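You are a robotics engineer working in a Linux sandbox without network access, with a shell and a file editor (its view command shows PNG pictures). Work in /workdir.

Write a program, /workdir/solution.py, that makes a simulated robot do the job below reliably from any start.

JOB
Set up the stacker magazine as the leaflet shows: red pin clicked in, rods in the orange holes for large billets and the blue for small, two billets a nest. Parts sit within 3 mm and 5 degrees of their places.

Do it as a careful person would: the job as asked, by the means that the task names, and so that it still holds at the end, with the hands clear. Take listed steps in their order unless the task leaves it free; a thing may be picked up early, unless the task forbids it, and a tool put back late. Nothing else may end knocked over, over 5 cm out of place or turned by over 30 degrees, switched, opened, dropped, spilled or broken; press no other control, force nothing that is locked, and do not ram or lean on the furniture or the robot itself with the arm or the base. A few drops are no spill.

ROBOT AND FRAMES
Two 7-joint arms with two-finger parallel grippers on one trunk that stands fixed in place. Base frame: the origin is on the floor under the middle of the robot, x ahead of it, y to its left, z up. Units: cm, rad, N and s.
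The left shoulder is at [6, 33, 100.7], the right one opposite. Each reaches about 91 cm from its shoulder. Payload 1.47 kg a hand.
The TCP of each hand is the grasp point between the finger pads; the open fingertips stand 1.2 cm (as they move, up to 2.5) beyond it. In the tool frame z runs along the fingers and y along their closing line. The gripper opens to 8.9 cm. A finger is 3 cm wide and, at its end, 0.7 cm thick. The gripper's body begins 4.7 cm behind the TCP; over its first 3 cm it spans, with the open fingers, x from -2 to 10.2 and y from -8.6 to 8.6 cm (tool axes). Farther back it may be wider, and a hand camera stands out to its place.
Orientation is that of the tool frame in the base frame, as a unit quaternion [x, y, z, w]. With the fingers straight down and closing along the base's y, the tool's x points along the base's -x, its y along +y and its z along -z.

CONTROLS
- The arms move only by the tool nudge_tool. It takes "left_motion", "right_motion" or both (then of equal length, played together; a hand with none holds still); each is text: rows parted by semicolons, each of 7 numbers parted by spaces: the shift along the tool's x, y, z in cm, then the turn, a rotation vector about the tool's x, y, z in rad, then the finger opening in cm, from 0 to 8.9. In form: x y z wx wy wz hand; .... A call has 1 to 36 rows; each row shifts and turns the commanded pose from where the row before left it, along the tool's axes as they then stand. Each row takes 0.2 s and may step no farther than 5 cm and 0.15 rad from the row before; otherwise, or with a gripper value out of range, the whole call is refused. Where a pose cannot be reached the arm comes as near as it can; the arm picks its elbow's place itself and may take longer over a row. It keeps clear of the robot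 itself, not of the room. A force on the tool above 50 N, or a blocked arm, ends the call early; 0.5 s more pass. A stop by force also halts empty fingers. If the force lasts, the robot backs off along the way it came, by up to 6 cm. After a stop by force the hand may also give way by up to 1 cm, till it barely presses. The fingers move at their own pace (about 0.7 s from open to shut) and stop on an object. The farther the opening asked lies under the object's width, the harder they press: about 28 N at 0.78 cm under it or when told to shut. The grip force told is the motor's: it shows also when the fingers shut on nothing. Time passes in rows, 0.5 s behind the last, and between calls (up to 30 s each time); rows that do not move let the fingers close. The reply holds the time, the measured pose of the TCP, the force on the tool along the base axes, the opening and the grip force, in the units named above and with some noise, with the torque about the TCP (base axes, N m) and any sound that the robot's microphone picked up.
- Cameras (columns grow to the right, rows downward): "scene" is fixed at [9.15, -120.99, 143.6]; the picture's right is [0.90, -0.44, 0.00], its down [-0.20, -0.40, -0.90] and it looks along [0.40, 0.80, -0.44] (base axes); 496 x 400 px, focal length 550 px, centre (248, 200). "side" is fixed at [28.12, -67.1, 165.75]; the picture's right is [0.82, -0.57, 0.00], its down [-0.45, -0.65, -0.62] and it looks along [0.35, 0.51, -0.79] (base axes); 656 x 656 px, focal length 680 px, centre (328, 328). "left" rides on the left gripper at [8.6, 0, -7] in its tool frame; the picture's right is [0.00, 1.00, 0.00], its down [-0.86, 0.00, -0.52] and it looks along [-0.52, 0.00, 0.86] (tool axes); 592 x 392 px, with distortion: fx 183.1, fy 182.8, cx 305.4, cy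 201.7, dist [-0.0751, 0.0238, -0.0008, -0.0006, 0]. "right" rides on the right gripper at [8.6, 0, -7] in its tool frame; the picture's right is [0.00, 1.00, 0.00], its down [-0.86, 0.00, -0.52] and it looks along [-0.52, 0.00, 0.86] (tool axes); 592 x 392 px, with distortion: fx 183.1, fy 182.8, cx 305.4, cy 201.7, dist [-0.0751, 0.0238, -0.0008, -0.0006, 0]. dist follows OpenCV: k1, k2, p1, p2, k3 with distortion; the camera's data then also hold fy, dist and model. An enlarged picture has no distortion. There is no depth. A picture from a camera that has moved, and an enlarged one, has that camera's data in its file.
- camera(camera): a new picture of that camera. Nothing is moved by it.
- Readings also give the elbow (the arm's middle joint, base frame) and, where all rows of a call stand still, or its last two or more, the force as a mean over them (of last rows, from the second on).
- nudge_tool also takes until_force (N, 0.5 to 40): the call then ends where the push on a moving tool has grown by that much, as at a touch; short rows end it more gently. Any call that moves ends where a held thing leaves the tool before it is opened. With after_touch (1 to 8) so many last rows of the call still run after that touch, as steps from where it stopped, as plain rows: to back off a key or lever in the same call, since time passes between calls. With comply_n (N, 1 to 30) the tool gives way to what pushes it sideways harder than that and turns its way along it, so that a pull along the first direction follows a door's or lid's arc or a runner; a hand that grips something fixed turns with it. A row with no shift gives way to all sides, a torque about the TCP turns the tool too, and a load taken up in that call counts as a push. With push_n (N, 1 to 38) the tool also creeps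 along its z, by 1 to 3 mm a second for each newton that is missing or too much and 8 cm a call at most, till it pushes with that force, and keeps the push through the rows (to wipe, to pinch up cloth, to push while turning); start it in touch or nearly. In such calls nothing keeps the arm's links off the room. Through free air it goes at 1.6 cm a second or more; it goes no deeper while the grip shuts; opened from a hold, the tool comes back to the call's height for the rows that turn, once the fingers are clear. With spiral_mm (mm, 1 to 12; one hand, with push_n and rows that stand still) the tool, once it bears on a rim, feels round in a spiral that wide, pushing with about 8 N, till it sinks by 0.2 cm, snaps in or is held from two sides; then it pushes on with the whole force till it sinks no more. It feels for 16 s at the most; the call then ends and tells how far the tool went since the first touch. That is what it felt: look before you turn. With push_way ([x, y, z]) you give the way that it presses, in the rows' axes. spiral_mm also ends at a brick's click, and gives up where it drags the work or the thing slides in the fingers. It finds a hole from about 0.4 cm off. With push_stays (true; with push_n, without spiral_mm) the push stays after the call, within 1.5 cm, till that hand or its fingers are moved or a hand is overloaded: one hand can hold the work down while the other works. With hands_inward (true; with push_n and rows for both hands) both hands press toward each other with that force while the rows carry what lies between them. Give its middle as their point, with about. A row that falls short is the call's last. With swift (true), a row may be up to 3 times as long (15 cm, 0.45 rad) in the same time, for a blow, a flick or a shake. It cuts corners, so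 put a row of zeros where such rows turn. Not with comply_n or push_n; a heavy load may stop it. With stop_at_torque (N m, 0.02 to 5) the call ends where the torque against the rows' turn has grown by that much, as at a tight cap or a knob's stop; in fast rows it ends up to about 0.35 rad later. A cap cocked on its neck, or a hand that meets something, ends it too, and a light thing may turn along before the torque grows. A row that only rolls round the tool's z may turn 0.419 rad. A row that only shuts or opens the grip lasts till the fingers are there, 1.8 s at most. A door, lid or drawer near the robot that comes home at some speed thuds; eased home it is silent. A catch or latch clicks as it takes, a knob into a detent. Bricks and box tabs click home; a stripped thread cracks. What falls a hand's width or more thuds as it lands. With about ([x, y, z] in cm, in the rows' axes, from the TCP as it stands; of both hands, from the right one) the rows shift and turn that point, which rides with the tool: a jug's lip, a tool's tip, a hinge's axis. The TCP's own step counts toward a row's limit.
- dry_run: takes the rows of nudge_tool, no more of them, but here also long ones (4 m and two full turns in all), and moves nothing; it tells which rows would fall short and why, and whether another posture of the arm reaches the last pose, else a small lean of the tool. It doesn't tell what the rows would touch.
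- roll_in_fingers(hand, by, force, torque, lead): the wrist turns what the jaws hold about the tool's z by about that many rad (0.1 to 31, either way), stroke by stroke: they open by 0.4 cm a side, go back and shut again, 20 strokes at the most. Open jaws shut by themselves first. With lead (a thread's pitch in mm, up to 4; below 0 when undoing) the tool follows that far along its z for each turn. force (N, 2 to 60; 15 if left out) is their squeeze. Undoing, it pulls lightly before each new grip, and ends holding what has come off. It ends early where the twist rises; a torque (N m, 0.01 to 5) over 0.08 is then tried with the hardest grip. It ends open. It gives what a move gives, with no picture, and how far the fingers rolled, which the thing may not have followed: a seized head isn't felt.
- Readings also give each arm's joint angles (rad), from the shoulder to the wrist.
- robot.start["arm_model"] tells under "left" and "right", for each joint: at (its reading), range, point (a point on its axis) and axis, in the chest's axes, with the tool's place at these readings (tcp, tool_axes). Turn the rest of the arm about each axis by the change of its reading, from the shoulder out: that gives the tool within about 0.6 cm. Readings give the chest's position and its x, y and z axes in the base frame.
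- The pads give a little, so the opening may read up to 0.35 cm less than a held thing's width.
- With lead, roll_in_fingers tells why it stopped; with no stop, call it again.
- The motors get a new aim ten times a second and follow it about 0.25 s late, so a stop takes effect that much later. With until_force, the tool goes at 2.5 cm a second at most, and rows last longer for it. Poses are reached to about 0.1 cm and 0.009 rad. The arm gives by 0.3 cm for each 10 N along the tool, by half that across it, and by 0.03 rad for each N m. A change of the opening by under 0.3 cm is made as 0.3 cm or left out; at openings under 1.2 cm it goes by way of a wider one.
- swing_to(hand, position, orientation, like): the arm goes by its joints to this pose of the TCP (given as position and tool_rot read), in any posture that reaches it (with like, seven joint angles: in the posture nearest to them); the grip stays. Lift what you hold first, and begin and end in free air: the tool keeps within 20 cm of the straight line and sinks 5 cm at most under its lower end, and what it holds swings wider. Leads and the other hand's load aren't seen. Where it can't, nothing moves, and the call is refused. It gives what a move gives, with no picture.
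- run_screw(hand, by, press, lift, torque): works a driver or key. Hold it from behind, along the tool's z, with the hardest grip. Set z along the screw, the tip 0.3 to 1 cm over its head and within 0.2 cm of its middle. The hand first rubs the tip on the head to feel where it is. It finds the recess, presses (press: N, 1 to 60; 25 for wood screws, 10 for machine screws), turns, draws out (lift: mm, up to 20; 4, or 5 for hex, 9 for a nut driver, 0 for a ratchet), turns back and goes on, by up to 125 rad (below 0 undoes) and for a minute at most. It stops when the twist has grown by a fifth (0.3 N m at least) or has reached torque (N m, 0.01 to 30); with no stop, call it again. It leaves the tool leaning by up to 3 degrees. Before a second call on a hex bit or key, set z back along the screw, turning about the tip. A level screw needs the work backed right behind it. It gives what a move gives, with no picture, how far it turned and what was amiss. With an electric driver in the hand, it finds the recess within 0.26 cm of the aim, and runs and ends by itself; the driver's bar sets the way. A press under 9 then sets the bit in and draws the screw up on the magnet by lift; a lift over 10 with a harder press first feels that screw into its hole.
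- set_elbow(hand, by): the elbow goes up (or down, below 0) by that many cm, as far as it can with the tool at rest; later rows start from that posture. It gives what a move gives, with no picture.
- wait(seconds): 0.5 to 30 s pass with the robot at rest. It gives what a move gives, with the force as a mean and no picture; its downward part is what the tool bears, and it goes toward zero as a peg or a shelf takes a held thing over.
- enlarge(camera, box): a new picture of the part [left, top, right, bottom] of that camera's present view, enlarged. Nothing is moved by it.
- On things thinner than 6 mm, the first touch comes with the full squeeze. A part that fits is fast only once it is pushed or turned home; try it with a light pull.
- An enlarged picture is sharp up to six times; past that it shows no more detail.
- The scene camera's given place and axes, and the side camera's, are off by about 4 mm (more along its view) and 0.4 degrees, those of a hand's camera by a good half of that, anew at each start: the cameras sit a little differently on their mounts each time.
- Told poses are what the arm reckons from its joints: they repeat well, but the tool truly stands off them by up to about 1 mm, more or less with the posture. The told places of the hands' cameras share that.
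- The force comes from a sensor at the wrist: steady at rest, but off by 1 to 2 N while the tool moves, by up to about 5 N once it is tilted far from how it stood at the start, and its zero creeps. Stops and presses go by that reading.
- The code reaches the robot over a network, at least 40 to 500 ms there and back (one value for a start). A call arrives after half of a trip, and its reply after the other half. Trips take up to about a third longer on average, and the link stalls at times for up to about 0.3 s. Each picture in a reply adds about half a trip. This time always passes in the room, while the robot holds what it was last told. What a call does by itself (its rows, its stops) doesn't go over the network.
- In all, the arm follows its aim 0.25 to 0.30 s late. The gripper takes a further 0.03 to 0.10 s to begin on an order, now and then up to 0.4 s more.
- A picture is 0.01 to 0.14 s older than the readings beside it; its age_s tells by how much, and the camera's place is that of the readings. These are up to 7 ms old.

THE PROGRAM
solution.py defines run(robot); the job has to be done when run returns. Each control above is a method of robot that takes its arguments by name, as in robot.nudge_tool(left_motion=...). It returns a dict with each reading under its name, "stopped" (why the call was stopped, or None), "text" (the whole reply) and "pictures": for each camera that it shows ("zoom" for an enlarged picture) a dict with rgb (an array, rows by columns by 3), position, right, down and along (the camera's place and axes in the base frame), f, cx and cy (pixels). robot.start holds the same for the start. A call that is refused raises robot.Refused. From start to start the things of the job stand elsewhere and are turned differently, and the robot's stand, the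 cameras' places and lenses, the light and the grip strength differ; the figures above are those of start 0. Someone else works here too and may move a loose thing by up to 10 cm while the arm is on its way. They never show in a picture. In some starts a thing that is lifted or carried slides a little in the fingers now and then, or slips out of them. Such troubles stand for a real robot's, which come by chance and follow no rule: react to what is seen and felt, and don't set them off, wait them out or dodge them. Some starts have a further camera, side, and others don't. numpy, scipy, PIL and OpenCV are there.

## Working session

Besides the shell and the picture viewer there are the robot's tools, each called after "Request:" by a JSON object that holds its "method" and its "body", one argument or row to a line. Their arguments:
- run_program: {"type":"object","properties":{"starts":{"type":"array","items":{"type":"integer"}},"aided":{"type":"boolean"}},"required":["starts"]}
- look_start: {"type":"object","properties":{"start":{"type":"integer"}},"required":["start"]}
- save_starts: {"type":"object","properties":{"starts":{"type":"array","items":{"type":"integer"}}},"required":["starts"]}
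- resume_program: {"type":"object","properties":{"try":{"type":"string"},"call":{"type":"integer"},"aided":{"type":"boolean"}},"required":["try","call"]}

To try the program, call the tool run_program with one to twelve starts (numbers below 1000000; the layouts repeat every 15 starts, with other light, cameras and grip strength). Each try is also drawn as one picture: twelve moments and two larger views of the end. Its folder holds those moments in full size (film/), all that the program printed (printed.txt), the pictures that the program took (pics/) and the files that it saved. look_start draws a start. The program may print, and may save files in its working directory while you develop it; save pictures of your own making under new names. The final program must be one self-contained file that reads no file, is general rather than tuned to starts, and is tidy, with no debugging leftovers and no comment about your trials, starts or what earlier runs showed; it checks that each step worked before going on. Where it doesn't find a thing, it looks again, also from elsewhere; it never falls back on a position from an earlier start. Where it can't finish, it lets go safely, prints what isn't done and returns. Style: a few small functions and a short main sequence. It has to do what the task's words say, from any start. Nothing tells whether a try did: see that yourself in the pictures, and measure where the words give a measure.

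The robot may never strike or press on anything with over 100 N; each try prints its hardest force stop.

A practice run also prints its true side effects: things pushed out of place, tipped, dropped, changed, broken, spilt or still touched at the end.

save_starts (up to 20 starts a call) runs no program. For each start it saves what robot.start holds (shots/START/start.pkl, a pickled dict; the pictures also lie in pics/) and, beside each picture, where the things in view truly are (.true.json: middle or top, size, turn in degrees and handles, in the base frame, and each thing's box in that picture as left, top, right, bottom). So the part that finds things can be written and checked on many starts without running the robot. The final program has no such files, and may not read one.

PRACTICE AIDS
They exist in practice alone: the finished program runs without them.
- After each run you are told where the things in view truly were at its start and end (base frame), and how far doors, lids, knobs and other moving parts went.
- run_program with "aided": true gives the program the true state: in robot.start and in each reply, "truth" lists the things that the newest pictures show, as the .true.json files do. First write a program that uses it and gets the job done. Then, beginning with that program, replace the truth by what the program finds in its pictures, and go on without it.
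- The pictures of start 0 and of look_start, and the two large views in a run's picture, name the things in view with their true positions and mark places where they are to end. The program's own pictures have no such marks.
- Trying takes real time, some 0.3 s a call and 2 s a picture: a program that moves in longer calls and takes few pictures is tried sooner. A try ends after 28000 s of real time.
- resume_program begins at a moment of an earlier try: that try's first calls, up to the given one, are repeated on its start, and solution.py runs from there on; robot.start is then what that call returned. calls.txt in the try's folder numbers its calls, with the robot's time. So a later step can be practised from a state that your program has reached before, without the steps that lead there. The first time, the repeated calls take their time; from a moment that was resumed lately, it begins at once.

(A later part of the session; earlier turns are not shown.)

```bash
cd /workdir && cat src/a_head.py src/b_vision.py
```

```text
"""Sets up the stacker magazine: the red pin, four guide rods a nest, then two layers of billets."""
import math
from collections import Counter
from contextlib import contextmanager, suppress
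from copy import copy
from dataclasses import dataclass, replace
from functools import cache
from itertools import product

import cv2
import numpy as np
from scipy.ndimage import label, median_filter, minimum_filter
from scipy.optimize import least_squares
from scipy.spatial.transform import Rotation
from scipy.stats import siegelslopes

DEG = math.pi / 180
UP = np.array([0.0, 0.0, 1.0])

# Sizes of the fixtures in cm; points on them are counted from their middles.
PLATE_SIZE, RACK_SIZE = (16.0, 35.9, 3.2), (28.0, 14.3, 2.5)
NESTS = np.array([(0, 11.5), (0, 0), (0, -11.5)])
ORANGE = 3.335 * np.array([(1, 0), (0, 1), (0, -1), (-1, 0)])
BLUE = 2.535 * math.sqrt(0.5) * np.array([(1, 1), (1, -1), (-1, 1), (-1, -1)])
RINGS = [(nest + hole, warmth) for nest in NESTS for holes, warmth in ((ORANGE, 1), (BLUE, -1)) for hole in holes]
RED_HOLE, LABEL = (-5.8, 5.75), (-6.1, 0.0)
TABS = [(x, y) for x in (-5.0, 5.0) for y in (-19.2, 19.2)]
RACK_HOLES = [(4.6 * i, 4.6 * j) for i in (-1.5, -0.5, 0.5, 1.5) for j in (-1, 0, 1)]
SPARE_HOLE = (-11.6, 0.0)
HOLE_DEPTH, RACK_DEPTH, PIN_SHAFT = 2.0, 2.1, 1.8
BENCH_FRONT, BENCH_END, WALL = 24.0, 59.5, 67.0
# The pin's head, collar and shaft: paint (1 red, 2 grey) and outline as (distance from the head's end, radius).
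PIN_OUTLINE = [(1, [(0, 0.95), (0.3, 1.2), (1.75, 1.2), (2.0, 1.0)]), (1, [(2.0, 0.85), (2.8, 0.85)]),
               (2, [(2.8, 0.5), (4.6, 0.5)])]


@dataclass(frozen=True)
class Kind:
    """A sort of round part. Its grips, best first, are (distance of the pads from its top, its width there)."""
    name: str
    count: int
    radius: float
    length: float
    grips: tuple


PIN = Kind("pin", 1, 1.2, 4.6, ((0.3, 2.4), (-0.25, 2.4), (1.2, 2.4), (5.0, 1.0)))
ROD = Kind("rod", 12, 0.6, 9.0, ((1.1, 1.2), (2.8, 1.2), (4.5, 1.2)))
LARGE = Kind("large billet", 4, 2.6, 4.0, ((0.5, 5.2), (2.0, 5.2)))
SMALL = Kind("small billet", 2, 1.8, 4.0, ((0.3, 3.6), (2.0, 3.6)))
KINDS = (PIN, ROD, LARGE, SMALL)
HOLES = {LARGE: ORANGE, SMALL: BLUE}


@dataclass(eq=False)
class Part:
    """A part, or a place for one: the middle of its top (the pin's head) and the way from foot to top."""
    kind: Kind
    top: np.ndarray
    axis: np.ndarray

    @property
    def lying(self):
        return abs(self.axis[2]) < 0.98

    @property
    def true(self):
        """Whether it stands upright or lies level, so that its slope is known exactly."""
        return abs(self.axis[2]) in (0, 1)

    @property
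    def middle(self):
        return self.top - self.axis * self.kind.length / 2

    @property
    def bearing(self):
        return math.atan2(self.axis[1], self.axis[0])

    @property
    def half_height(self):
        return abs(self.axis[2]) * self.kind.length / 2 + math.hypot(*self.axis[:2]) * self.kind.radius

    @property
    def block(self):
        shape = (self.kind.length / 2, self.kind.radius, 0) if self.lying else (0, 0, self.kind.radius)
        return *(self.middle + self.half_height * UP), self.bearing, *shape

    def flipped(self):
        return Part(self.kind, self.top - self.axis * self.kind.length, -self.axis)


class Trouble(Exception):
    """A step that did not work."""


def heading(yaw):
    return np.stack([np.cos(yaw), np.sin(yaw), np.zeros_like(yaw)], -1)


def unit(vectors):
    return vectors / np.linalg.norm(vectors, axis=-1, keepdims=True)


def turned(points, yaw):
    return np.asarray(points) @ [[math.cos(yaw), math.sin(yaw)], [-math.sin(yaw), math.cos(yaw)]]


def on(pose, point, height=0.0):
    """The place in the base frame of a point on a fixture whose top has the pose (x, y, z, yaw)."""
    return np.append(pose[:2] + turned(point, pose[3]), pose[2] + height)


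def at_height(place, height):
    return np.append(place[:2], height)


def apart(a, b):
    return math.dist(a[:2], b[:2])


# ---------------------------------------------------------------- seeing

class View:
    """A hand camera's picture, with the camera's place corrected by its mounting error."""

    def __init__(self, shot, mount):
        axes = np.column_stack([shot["right"], shot["down"], shot["along"]])
        self.shot, self.image = shot, np.log(shot["rgb"].astype(np.float32) + 15)
        self.origin = shot["position"] + axes @ mount[:3]
        self.axes = axes @ Rotation.from_rotvec(mount[3:]).as_matrix()

    def pixels(self, points):
        local = (points - self.origin) @ self.axes
        return self.shot["f"] * local[..., :2] / np.maximum(local[..., 2:], 0.1) + (self.shot["cx"], self.shot["cy"])

    def towards(self, points, height):
        """Where the lines of sight to some places pass that height."""
        rays = points - self.origin
        return self.origin + rays * (height - self.origin[2]) / rays[..., 2:]

    def colours(self, points):
        """Logarithms of red, green and blue at a 2-D array of places; NaN outside the picture."""
        pixels = self.pixels(points).astype(np.float32)
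        return cv2.remap(self.image, pixels, None, cv2.INTER_LINEAR, borderValue=(math.nan,) * 3)


def grid(centre, half, step):
    """Places on a level rectangle round the centre, x along the rows and y along the columns."""
    xs, ys = (np.arange(-round(h / step), round(h / step) + 1) * step for h in np.broadcast_to(half, 2))
    return centre + np.stack(np.meshgrid(xs, ys, [0.0], indexing="ij"), -1)[:, :, 0]


def shifted(image, cells):
    """The image moved so that each cell holds what lay so many cells from it."""
    move = np.float32([[1, 0, -cells[1]], [0, 1, -cells[0]]])
    return cv2.warpAffine(image, move, image.shape[1::-1])


def widened(score, cells):
    """A map whose peaks are wider by so many cells, yet still highest in their middles."""
    return cv2.GaussianBlur(cv2.dilate(score, None, iterations=cells), (0, 0), 1)


def peak(score):
    return np.unravel_index(np.argmax(score), score.shape)


def peaks(score, places, least, spacing):
    """The peaks of a map that are so high and so far apart at least, best first, as (score, cell)."""
    found = []
    while score.max() > least:
        found.append((score.max(), peak(score)))
        score = score * (np.linalg.norm(places - places[peak(score)], axis=-1) > spacing)
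    return found


def tones(colours):
    """Brightness and two hues, weighted so that edges of hue count as much as edges of shade."""
    return colours @ np.float32([[0.33, 1.5, 1], [0.33, 0, -1], [0.33, -1.5, 0]])


def ring_map(view, places, step):
    """How well a painted ring fits at each place: up to 1 for an orange one, down to -1 for a blue one."""
    warmth = np.nan_to_num(np.exp(view.colours(places)) @ np.float32([1, 0, -1]))
    radius = np.linalg.norm(grid(0, 1.25, step), axis=-1)
    ring, disc = np.exp(-((radius - 0.89) / 0.17) ** 2), (radius < 1.26) / np.sum(radius < 1.26)
    kernel = disc * (ring - np.sum(ring * disc))
    spread = cv2.filter2D(warmth ** 2, -1, disc) - cv2.filter2D(warmth, -1, disc) ** 2
    return cv2.filter2D(warmth, -1, kernel) / np.sqrt((np.abs(spread) + 50) * np.sum(kernel * ring))


def edge_maps(view, places, step, count=12):
    """For each of some directions, how surely an edge faces that way at each place (0 to 1)."""
    image = cv2.GaussianBlur(tones(view.colours(places)), (0, 0), 0.8)
    gx, gy = np.nan_to_num(np.gradient(image, step, axis=(0, 1)))
    xx, xy, yy = (np.sum(a * b, -1) for a, b in ((gx, gx), (gx, gy), (gy, gy)))
    floor = (0.035 / step) ** 2
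    for angle in np.arange(count) * math.pi / count:
        facing = (xx - yy) * math.cos(2 * angle) + 2 * xy * math.sin(2 * angle)
        yield angle, np.maximum(facing / (xx + yy + floor), 0) ** 2


def circle_map(view, places, step, radius):
    """The share of a level circle round each place that runs along an edge."""
    return np.mean([shifted(edges, side * radius / step * heading(angle))
                    for angle, edges in edge_maps(view, places, step) for side in (1, -1)], 0)


def best_pose_of(pattern, places, step):
    """Where a pattern of (point, map) collects the most from its maps: that score and the pose."""
    pattern = [(point, widened(score, 1)) for point, score in pattern]
    found = []
    for yaw in np.arange(-20, 21, 2) * DEG:
        score = np.mean([shifted(score, turned(point, yaw) / step) for point, score in pattern], 0)
        found.append((score.max(), np.append(places[peak(score)], yaw)))
    return max(found, key=lambda item: item[0])


def fit_circle(view, centre, radius):
    """Fits a level circle to the edge near the given one: centre, radius and the share that lies on the edge."""
    ways = heading(np.arange(60) * 6 * DEG)
    terms = np.column_stack([ways[:, :2], np.ones(len(ways))])
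    for reach in (0.3, 0.2):
        offsets = np.arange(-reach, reach, 0.01)
        profile = tones(view.colours(centre + (radius + offsets)[:, None] * ways[:, None]))
        slope = np.gradient(cv2.GaussianBlur(profile, (0, 0), 2.5, sigmaY=0.7), 0.01, axis=1)
        strength = np.nan_to_num(np.linalg.norm(slope, axis=-1))
        edge, clear = offsets[strength.argmax(1)], strength.max(1) > 0.3
        fit = least_squares(lambda p: (terms @ p - edge) * clear, np.zeros(3), loss="cauchy", f_scale=0.03)
        centre, radius = centre + (*fit.x[:2], 0), radius + fit.x[2]
    return centre, radius, np.mean(clear & (np.abs(fit.fun) < 0.07))


def find_circle(view, guess, radius, reach):
    """The middle of a level disc of that radius within reach of the guess, or None."""
    step = 0.03 + radius / 40
    places = grid(guess, reach + radius + 0.2, step)
    score = circle_map(view, places, step, radius) * (np.linalg.norm(places - guess, axis=-1) <= reach)
    centre, seen_radius, share = fit_circle(view, places[peak(score)], radius)
    least = 0.3 if radius > 1 else 0.48  # the fingers can hide much of a wide disc, but not of a small one
    good = score.max() > least and share > 0.55 and -0.04 - radius / 25 < seen_radius - radius < 0.13
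    note('   circle', guess, 'off', (centre - guess)[:2], 'r %.3f of %.2f score %.2f share %.2f' % (seen_radius, radius, score.max(), share), good)  #DEV
    return centre if good else None


def outline_scores(view, kind, ends):
    """How clearly cylinders, each given by two ends, stand out in grey from what is round them; NaN if out of view."""
    middle, axis = ends.mean(1, keepdims=True), unit(np.diff(ends, axis=1))
    sight = unit(middle - view.origin)
    side = unit(np.cross(axis, sight))
    lengthways = np.cross(sight, side)
    bulge = np.cross(axis, side) * np.sign(np.sum(axis * sight, -1, keepdims=True))
    spine = middle + axis * kind.length * np.linspace(-0.43, 0.43, 8)[:, None]
    rim = axis * kind.length / 2 + kind.radius * heading(np.radians([55, 90, 125]))[:, :2] @ np.hstack([side, bulge])
    border = np.hstack([spine + kind.radius * side, spine - kind.radius * side, middle + rim, middle - rim])
    outward = np.repeat(np.hstack([side, -side, lengthways, -lengthways]), [8, 8, 3, 3], 1)
    outer, inner, core = (tones(view.colours(border + depth * outward)) for depth in (0.17, -0.17, -0.5))
    contrast, tint = np.sum((outer - inner) ** 2, -1), np.sum(core[..., 1:] ** 2, -1)
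    shares = np.add.reduceat(contrast / (contrast + 0.02) / (1 + 16 * tint ** 2), [0, 8, 16, 19], 1) / [8, 8, 3, 3]
    return np.prod(shares ** [0.35, 0.35, 0.15, 0.15], 1)


def best_ends(views, kind, pairs):
    """Of some pairs of ends, the one whose four clearest views bear it out best: that score and the pair."""
    scores = np.sort(np.nan_to_num([outline_scores(view, kind, pairs) for view in views]), 0)[-4:].mean(0)
    return scores.max(), pairs[scores.argmax()]


def fit_ends(views, kind, ends, freedom):
    """Shifts the ends of a cylinder, by less and less and as freely as given for each axis, for the best fit."""
    shifts = np.random.default_rng(0).normal(size=(6, 500, 2, 3)) * np.linspace(0, 1, 500)[:, None, None] * freedom
    for size, shift in zip(np.geomspace(0.4, 0.06, len(shifts)), shifts):
        score, ends = best_ends(views, kind, ends + size * shift)
    return score, ends


def bars_in(view, kind, height):
    """The ends of what looks like lying cylinders in a view: pairs of parallel edges of the right length."""
    step, half = 0.12 + kind.radius / 20, kind.length / 2
    places, near, scores = grid(at_height(view.origin, height), (26, 40), step), grid(0, half + 2, step), []
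    for angle, edges in edge_maps(view, places, step, 36):
        along, across = np.abs(near @ heading(angle + 90 * DEG)), near @ heading(angle)
        line = np.exp(-(across / step) ** 2) * np.sign(half - along) * (along < half + 2)
        side = cv2.filter2D(edges, -1, line / line[line > 0].sum())
        scores.append(np.minimum(*(shifted(side, way * kind.radius / step * heading(angle)) for way in (1, -1))))
    for _, cell in peaks(np.max(scores, 0), places, 0.25, 1.5)[:15]:
        axis = heading((np.argmax([score[cell] for score in scores]) * 5 + 90) * DEG)
        yield places[cell] + np.outer((-half, half), axis)


def ring_sightings(view, plate):
    """The plate's rings that this view shows clearly, as (point on the plate, where it is seen)."""
    found = []
    for point, warmth in RINGS:
        places = grid(on(plate, point), 2.7, 0.03)
        score = warmth * ring_map(view, places, 0.03)[40:-40, 40:-40]
        if score.max() > 0.75:
            found.append((point, places[40:-40, 40:-40][peak(score)]))
    return found


def plate_drift(view, plate, place):
    """How far from their reckoned places the view shows the rings that are nearest to a place."""
    nearest = sorted(ring_sightings(view, plate), key=lambda sighting: apart(sighting[1], place))[:8]
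    drifts = [at - on(plate, point) for point, at in nearest if apart(at, place) < 16]
    return np.median(drifts, 0) if len(drifts) > 2 else np.zeros(3)


def calibrate(shots, mount, plate):
    """Fits a camera's mounting error and the plate's pose to the rings in some of its pictures."""
    sightings = [(shot, ring_sightings(View(shot, mount), plate)) for shot in shots]
    sightings = [(shot, [point for point, _ in found], View(shot, mount).pixels(np.array([at for _, at in found])))
                 for shot, found in sightings if len(found) > 5]
    if len(sightings) < 3:
        raise Trouble("too few of the plate's rings were seen")

    def misfit(p):
        errors = [View(shot, p[:6]).pixels(np.array([on(p[6:], point) for point in points])) - pixels
                  for shot, points, pixels in sightings]
        return np.concatenate([*map(np.ravel, errors), p[:3] / 0.3, p[3:6] / 0.005])

    fit = least_squares(misfit, np.concatenate([mount, plate]), loss="soft_l1", f_scale=0.7)
    note('calibrate', fit.x, [len(s[1]) for s in sightings], np.sqrt(np.mean(fit.fun[:-6]**2)))  #DEV
    return fit.x[:6], fit.x[6:]
```

```bash
cd /workdir && cat src/c_world.py src/d_arm.py
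```

```text
# ---------------------------------------------------------------- the bench

def distance_to(block, points):
    """How far each point is from an upright block: (x, y, top, yaw, half length, half width, radius of corners)."""
    x, y, top, yaw, length, width, radius = block
    along, across = np.moveaxis(np.abs(turned(points[..., :2] - (x, y), -yaw)) - (length, width), -1, 0)
    aside = np.hypot(np.maximum(along, 0), np.maximum(across, 0)) + np.minimum(np.maximum(along, across), 0)
    return np.maximum(aside - radius, points[..., 2] - top)


class Bench:
    """What is known to be on the bench: the fixtures' poses, the loose and the placed parts, and where grips failed."""

    def __init__(self, plate):
        self.plate, self.rack = plate, None
        self.height = plate[2] - PLATE_SIZE[2]
        self.leaflet = (np.zeros(1), np.full(1, 1e3))
        self.loose, self.placed, self.failed = [], [], []
        self.leeway = 0.0  # by how much a hand may come nearer to things than usual

    def missing(self, kind):
        """How many parts of a kind are not accounted for."""
        return kind.count - sum(part.kind is kind for part in self.loose + self.placed)

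    def failures(self, place, reach):
        """How often a grip has failed near a place."""
        return sum(math.dist(place, tcp) < reach for tcp in self.failed)

    def forget(self, part):
        self.loose, self.placed = ([other for other in parts if math.dist(other.middle, part.middle) > 0.7]
                                   for parts in (self.loose, self.placed))

    def without(self, *parts):
        """The bench as it would be with those parts taken away."""
        bench = copy(self)
        for part in parts:
            bench.forget(part)
        return bench

    def note_placed(self, goals):
        """Counts the loose parts that sit in one of the goals as placed."""
        for goal, part in product(goals, self.loose):
            if part.kind is goal.kind and math.dist(part.top, goal.top) < 0.7:
                self.forget(part)
                self.placed.append(goal)

    def on_plate(self, part):
        return self.floor(part.middle) == self.plate[2]

    def fixtures(self):
        """The plate, the rack and the plate's tabs as blocks."""
        blocks = [(*pose, size[0] / 2, size[1] / 2, 0) for pose, size in
                  ((self.plate, PLATE_SIZE), (self.rack, RACK_SIZE)) if pose is not None]
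        return blocks + [(*on(self.plate, tab, 0.7 - PLATE_SIZE[2]), self.plate[3], 1.2, 1.4, 0) for tab in TABS]

    def blocks(self):
        return self.fixtures() + [part.block for part in self.loose + self.placed]

    def clearance(self, points, blocks):
        """How far each point is from the blocks, the wall and the leaflet, which leans back from its foot."""
        x, y, z = np.moveaxis(points, -1, 0)
        room = np.interp(y, *self.leaflet) + (z - self.height) * math.tan(20 * DEG) - x - 0.5
        room = np.minimum(room, self.plate[1] + WALL - 1 - y)
        return np.min([room, *(distance_to(block, points) for block in blocks)], 0)

    def over_top(self, points):
        """How far each point is from the bench itself."""
        return np.hypot(*np.maximum((self.plate[0] - BENCH_FRONT - points[:, 0], points[:, 2] - self.height), 0))

    def has_room_for(self, part):
        """Whether a part that was seen can be a further one, and not a known grey one seen at another depth."""
        known = [other for other in self.loose + self.placed if other.kind is not PIN]
        return (self.clearance(part.middle, [other.block for other in known]) > min(part.kind.radius - 0.4, 1.2)
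                and all(math.dist(part.top, other.top) > 3.1 for other in known))

    def floor(self, places):
        """The height of the bench, plate or rack under a place or an array of them."""
        feet = places * (1, 1, 0) + self.height * UP
        tops = [np.where(distance_to(block, feet) < 0, block[2], self.height) for block in self.fixtures()[:2]]
        return np.max(tops, 0)

    def hidden(self, view, places):
        """Which of some places lie behind the plate or the rack."""
        behind = np.zeros(places.shape[:-1], bool)
        for block in self.fixtures()[:2]:
            if block[2] > places[..., 2].max():
                behind |= distance_to(block, view.towards(places, block[2] - 0.01)) < 0
        return behind


def leaflet_foot(views, bench):
    """For each y, the x at which the white leaflet behind the plate begins: on a line, and far off past its ends."""
    places = grid(on(bench.plate, (22, 0), -PLATE_SIZE[2]), (14, 45), 0.5)
    white = np.zeros(places.shape[:2], np.uint8)
    for view in views:
        plain = np.nanmedian(view.colours(grid(at_height(view.origin, bench.height), 18, 1)).min(-1))
        white |= view.colours(places).min(-1) > plain + 0.45
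    _, labels, stats, _ = cv2.connectedComponentsWithStats(white)
    behind_plate = np.bincount(labels[:, 60:-60].ravel(), minlength=len(stats))
    behind_plate[0] = 0
    white = (labels == behind_plate.argmax()) & (behind_plate.max() > 50)
    ys, foot = places[0, :, 1], np.where(white.any(0), places[white.argmax(0), 0, 0], 1e3)
    line = np.polyval(siegelslopes(foot[60:-60], ys[60:-60]), ys)
    stretches, _ = label(median_filter(foot, 9) < line + 1.2)
    along = (stretches > 0) & np.isin(stretches, stretches[60:-60])
    return ys, minimum_filter(np.where(along, line, 1e3), 5)


def redness(colours):
    """Red less green, for its brightness: about 0.1 on the bench and 0.6 on the pin."""
    return np.nan_to_num(np.tanh((colours[..., 0] - colours[..., 1]) / 2))


def pin_shadow(view, pin, centre, step, size):
    """The pin as the view would show it on a level grid round the centre: masks of its red and its grey."""
    side = np.cross(pin.axis, UP) if pin.lying else np.array([1.0, 0, 0])
    circle = heading(np.arange(24) * 15 * DEG)[:, :2] @ [side, np.cross(pin.axis, side)]
    image = np.zeros((2 * size + 1,) * 2, np.uint8)
    for paint, outline in PIN_OUTLINE[::1 if (view.origin - pin.middle) @ pin.axis < 0 else -1]:
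        points = np.concatenate([pin.top - depth * pin.axis + radius * circle for depth, radius in outline])
        cells = (view.towards(points, centre[2]) - centre)[:, 1::-1] / step + size
        cv2.fillConvexPoly(image, cv2.convexHull(np.int32(cells * 16)), paint, shift=4)
    return np.float32(np.dstack([image == 1, image == 2]))


def fit_pin(view, bench, poses):
    """Shifts each of some poses of the pin to fit the colours; gives the best overlap (0 to 1) and that pin."""
    step, size, centre = 0.05, 75, poses[0].top - 1.3 * poses[0].axis
    places = grid(centre, 5.5, step)
    colours = view.colours(places)
    ring = np.linalg.norm(view.towards(places, bench.plate[2]) - on(bench.plate, RED_HOLE), axis=-1) < 1.3
    shown = ~(ring | bench.hidden(view, places) | np.isnan(colours[..., 0]))
    red = np.clip((redness(colours) - 0.27) / 0.08, -1, 1) * shown
    coolness, blue = np.nan_to_num([colours[..., 2] - colours[..., 0], colours[..., 2]])
    steely = np.maximum(coolness - np.median(coolness) - 0.12, blue - np.median(blue) - 0.35)
    grey = np.clip(steely / 0.1, -1, 1) * shown
    evidence, found = np.float32(np.dstack([red, 0.6 * grey])), []
    for pin in poses:
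        score = cv2.matchTemplate(evidence, pin_shadow(view, pin, centre, step, size), cv2.TM_CCORR)
        found.append((score.max(), replace(pin, top=pin.top + places[size:-size, size:-size][peak(score)] - centre)))
    score, pin = max(found, key=lambda item: item[0])
    return score / (max(np.sum(red > 0), 4.5 / step ** 2) + 1 / step ** 2), pin


def loose_pin(view, bench, guess):
    """The pin, lying or standing on its head, whose red is near the guess: overlap and pin."""
    floor = np.append(guess[:2], bench.floor(guess))
    poses = [Part(PIN, floor + PIN.radius * UP + 1.3 * axis, axis) for axis in heading(np.arange(120) * 3 * DEG)]
    return fit_pin(view, bench, poses + [Part(PIN, floor, -UP)])


def pins_in(view, bench):
    """The red patches of a view that could be the pin, as (overlap, pin)."""
    places = grid(on(bench.plate, (0, 0), PIN.radius - PLATE_SIZE[2]), (35, 75), 0.2)
    red = (redness(view.colours(places)) > 0.3) & (bench.clearance(places, []) > 0)
    _, labels, stats, _ = cv2.connectedComponentsWithStats(np.uint8(red))
    patches = [places[labels == n].mean(0) for n, area in enumerate(stats[:, 4] * 0.2 ** 2) if 2.5 < area < 20]
    return [loose_pin(view, bench, view.towards(patch, bench.floor(patch) + PIN.radius)) for patch in patches]


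# ---------------------------------------------------------------- the arms

WIDE, NARROW = [130, 85, 480, 317], [155, 100, 455, 300]  # boxes of a hand's picture that are enlarged
WIDEST = 8.9  # of the fingers
WRIST, WRIST_ASIDE, WRIST_RADIUS = 24.66, 7.63, 4.6  # how far its axle lies behind and beside the TCP; its housing
USUAL, LEVEL = 30 * DEG, 55 * DEG  # tilts: where the camera looks straight down; beyond which the hand counts as level
FINGER = ((0, 0, 5), (0.7, 0, 0.9), (1.45, 1.3, 1.8), (1.7, 3.3, 1.7))  # faces: thickness, start from the tip, length


def frame(yaw, tilt):
    """Tool axes of a hand that points down, leant by tilt towards yaw, the side that its camera is on."""
    ahead, c, s = heading(yaw), np.cos(tilt)[..., None], np.sin(tilt)[..., None]
    return np.stack([c * ahead + s * UP, np.cross(ahead, UP), s * ahead - c * UP], -1)


def wrapped(angle):
    return (angle + math.pi) % (2 * math.pi) - math.pi


def fingertip(opening):
    """How far the fingertips stand beyond the TCP."""
    return np.interp(opening, [0, 2.4, 3.6, 5.2, 7, 8.9], [2.5, 2.53, 2.48, 2.26, 1.85, 1.22])


def patch(corner, along, across):
    """Points that cover a parallelogram."""
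    counts = [math.ceil(np.linalg.norm(side) / 0.9) + 1 for side in (along, across)]
    return np.array([np.add(corner, np.multiply(along, a) + np.multiply(across, b))
                     for a in np.linspace(0, 1, counts[0]) for b in np.linspace(0, 1, counts[1])])


@cache
def hand_points(opening):
    """Points on the hand in the tool frame: those of the fingers, and those of the rest."""
    y, z, elbow = opening / 2, fingertip(opening), 5.3 + 0.37 * opening
    finger = np.concatenate([patch((-1.5, y + thickness, z - back), (3, 0, 0), (0, 0, -length))
                             for thickness, back, length in FINGER])
    link = patch((-0.6, y + 1.7, z - 4.5), (1.2, 0, 0), (0, elbow - y - 1.7, 0.8 - z))
    rest = [patch((x0, -half, z0), (x1 - x0, 0, z1 - z0), (0, 2 * half, 0)) for x0, z0, x1, z1, half in (
        (2.4, -4.4, -2.4, -4.4, 5), (-2.4, -4.4, -3.7, -14.5, 5), (-5.6, -8.2, -5.6, -12.3, 1.7),
        (-4.7, -14.5, -4.7, -29, 3.5), (2.4, -4.7, 10.2, -4.7, 1.7), (10.2, -4.7, 10.8, -9, 1.7))]
    return np.concatenate([finger, finger * (1, -1, 1)]), np.concatenate([link, link * (1, -1, 1), *rest])


class Arm:
    """One arm: its last readings, its kinematics, its moves and its camera."""

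    def __init__(self, robot, side):
        self.robot, self.side, self.sign = robot, side, 1 if side == "left" else -1
        self.model = {name: np.array(values) for name, values in robot.start["arm_model"][side].items()}
        self.chest = np.array(robot.start["chest position"]), np.transpose(robot.start["chest axes"])
        self.shoulder = self.links(self.model["at"])[0][1]
        self.mount, self.opening, self.heard = np.zeros(6), WIDEST, ""
        self.keep_from(self.shoulder[1] + 15)
        self.read(robot.start)

    def keep_from(self, wall):
        """Sets the y of the wall on the left, and a resting place that is clear of it and of the other arm."""
        self.wall = wall if self.side == "left" else math.inf
        self.home = np.array([34, min(self.shoulder[1], self.wall - 23), self.shoulder[2] + 7])

    def read(self, reply):
        self.stopped, self.heard = reply.get("stopped"), self.heard + (reply.get("heard") or "")
        self.tcp, self.force, self.joints = (np.array(reply[f"{self.side}_{name}"], float)
                                             for name in ("position", "contact_force", "joint angles"))
        self.width = reply[self.side + "_width"]
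        self.axes = Rotation.from_quat(reply[self.side + "_tool_rot"]).as_matrix()
        self.reply = reply  #DEV

    @property
    def gripping(self):
        return self.width > self.opening + 0.3

    def azimuth(self, place):
        return math.atan2(place[1] - self.shoulder[1], place[0] - self.shoulder[0])

    def spare_reach(self, tcp, axes):
        """How much farther the arm could stretch in that pose; 0 where the wrist is too near the wall's door handle."""
        wrist = tcp - WRIST * axes[:, 2]
        along, across, aside = (wrist - self.shoulder) @ axes[:, ::-1]
        clear = wrist[1] < self.wall - np.interp(wrist[0], (64, 68), (20, 14))
        return (64.9 - math.hypot(along, math.hypot(across, aside) - WRIST_ASIDE)) * clear

    def wrist_axle(self, tcp, axes):
        """Points along the wrist's axle. It hangs below a level hand, and slants as that turns from the arm."""
        behind = tcp - WRIST * axes[:, 2]
        axle = unit(np.cross(axes[:, 2], self.shoulder + 90 * UP - behind))
        aside = np.cross(axes[:, 2], axle)
        return behind - math.copysign(WRIST_ASIDE, aside[2]) * aside + np.outer(np.linspace(-6, 6, 5), axle)

    def links(self, joints):
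        """At some joint angles: a point on each joint followed by the TCP, and the tool's axes."""
        (shift, turn), points = self.chest, []
        rotations = Rotation.from_rotvec(self.model["axis"] * (joints - self.model["at"])[:, None]).as_matrix()
        for point, rotation in zip(self.model["point"], rotations):
            points.append(turn @ point + shift)
            turn = turn @ rotation
            shift = points[-1] - turn @ point
        return points + [turn @ self.model["tcp"] + shift], turn @ self.model["tool_axes"].T

    def posture(self, tcp, axes, guess):
        """Joint angles for a pose: the arm twisted about as guessed, and its bulging forearm clear of the wall."""
        def misfit(joints):
            points, seen = self.links(joints)
            elbow = points[3][1] - self.wall + np.interp(points[3][0], (8, 20), (16, 21))
            twist = (joints - guess)[[2, 4]] * (0.15, 0.1)
            return [*(points[7] - tcp), *(30 * (seen - axes).ravel()), *twist, 0.08 * max(elbow, 0)]

        limits = self.model["range"].T * 0.97
        return least_squares(misfit, np.clip(guess, *limits), bounds=limits).x

    def play(self, steps, **options):
        """Plays steps of the tool; tells whether they ran to their end."""
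        rows = "; ".join(" ".join(f"{v:.5f}" for v in (*step, self.opening)) for step in steps)
        try:
            self.read(self.robot.nudge_tool(**{self.side + "_motion": rows}, **options))
        except self.robot.Refused as refusal:
            raise Trouble(f"a move of the {self.side} hand was refused") from refusal
        note_move(self, options)  #DEV
        return not self.stopped

    def stay(self, rows=1, **options):
        return self.play([np.zeros(6)] * rows, **options)

    def grip(self, opening):
        self.opening = float(np.clip(opening, 0, WIDEST))
        self.stay()

    def spread(self, opening=WIDEST):
        if abs(self.opening - opening) > 0.2:
            self.grip(opening)

    def move(self, tcp, axes=None, stride=3.5, **options):
        """Goes a short way straight to a pose; tells whether it got there."""
        turn = np.zeros(3) if axes is None else Rotation.from_matrix(self.axes.T @ axes).as_rotvec()
        count = math.ceil(max(np.linalg.norm(tcp - self.tcp) / stride, np.linalg.norm(turn) / 0.12, 1))
        step = self.axes.T @ (tcp - self.tcp) / count
        steps = [(*Rotation.from_rotvec(-turn * n / count).apply(step), *turn / count) for n in range(count)]
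        return self.play(steps + [np.zeros(6)], **options) and np.linalg.norm(tcp - self.tcp) < 0.8

    def rise(self, height):
        return self.tcp[2] > height - 0.5 or self.move(at_height(self.tcp, height))

    def swing(self, tcp, axes, joints, halvings=3):
        """Goes by the joints to a posture, in stages where the hand would sag or stray from the straight line."""
        middle, chord = (self.joints + joints) / 2, (self.tcp + tcp) / 2
        points, between = self.links(middle)
        if halvings and (apart(points[7], chord) > 3 or points[7][2] < min(self.tcp[2], tcp[2]) - 0.8):
            self.swing(chord, between, self.posture(chord, between, middle), halvings - 1)
            return self.swing(tcp, axes, joints, halvings - 1)
        try:
            self.read(self.robot.swing_to(hand=self.side, position=tcp.tolist(), like=joints.tolist(),
                                          orientation=Rotation.from_matrix(axes).as_quat().tolist()))
            note_move(self, dict(swing=round(float(np.abs(joints - self.joints).max()), 2)))  #DEV
        except self.robot.Refused:
            note('REFUSED', tcp, joints, self.joints)  #DEV
            self.move(tcp, axes)
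        if self.stopped or math.dist(tcp, self.tcp) > 3:
            raise Trouble(f"the {self.side} hand was stopped on its way")

    def travel(self, tcp, yaw, tilt):
        """Goes to a pose that is high enough for nothing to be in the way; it rises first."""
        axes = frame(yaw, tilt)
        if np.linalg.norm(tcp - self.tcp) + 20 * np.linalg.norm(axes - self.axes) > 3:
            self.rise(min(tcp[2], self.home[2] - 13))
            azimuth = self.azimuth(tcp - WRIST * axes[:, 2])
            guess = [-self.sign * azimuth, 0.3, 0, 1.8, 0, 1.3 - 1.6 * tilt, self.sign * wrapped(yaw - azimuth)]
            self.swing(tcp, axes, self.posture(tcp, axes, guess))

    def park(self):
        self.travel(self.home, 0.0, 0.0)

    def shot(self, box=NARROW):
        return note_shot(self, s := self.robot.enlarge(camera=self.side, box=box)["pictures"]["zoom"]) or s  #DEV
        return self.robot.enlarge(camera=self.side, box=box)["pictures"]["zoom"]

    def look(self):
        return View(self.shot(), self.mount)


def busy_first(arms):
    """The arms, beginning with the one that is away from its resting place."""
    return sorted(arms, key=lambda arm: -apart(arm.tcp, arm.home))


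def make_way(arms, arm):
    """Parks the other arm."""
    for other in arms:
        if other is not arm:
            other.park()
```

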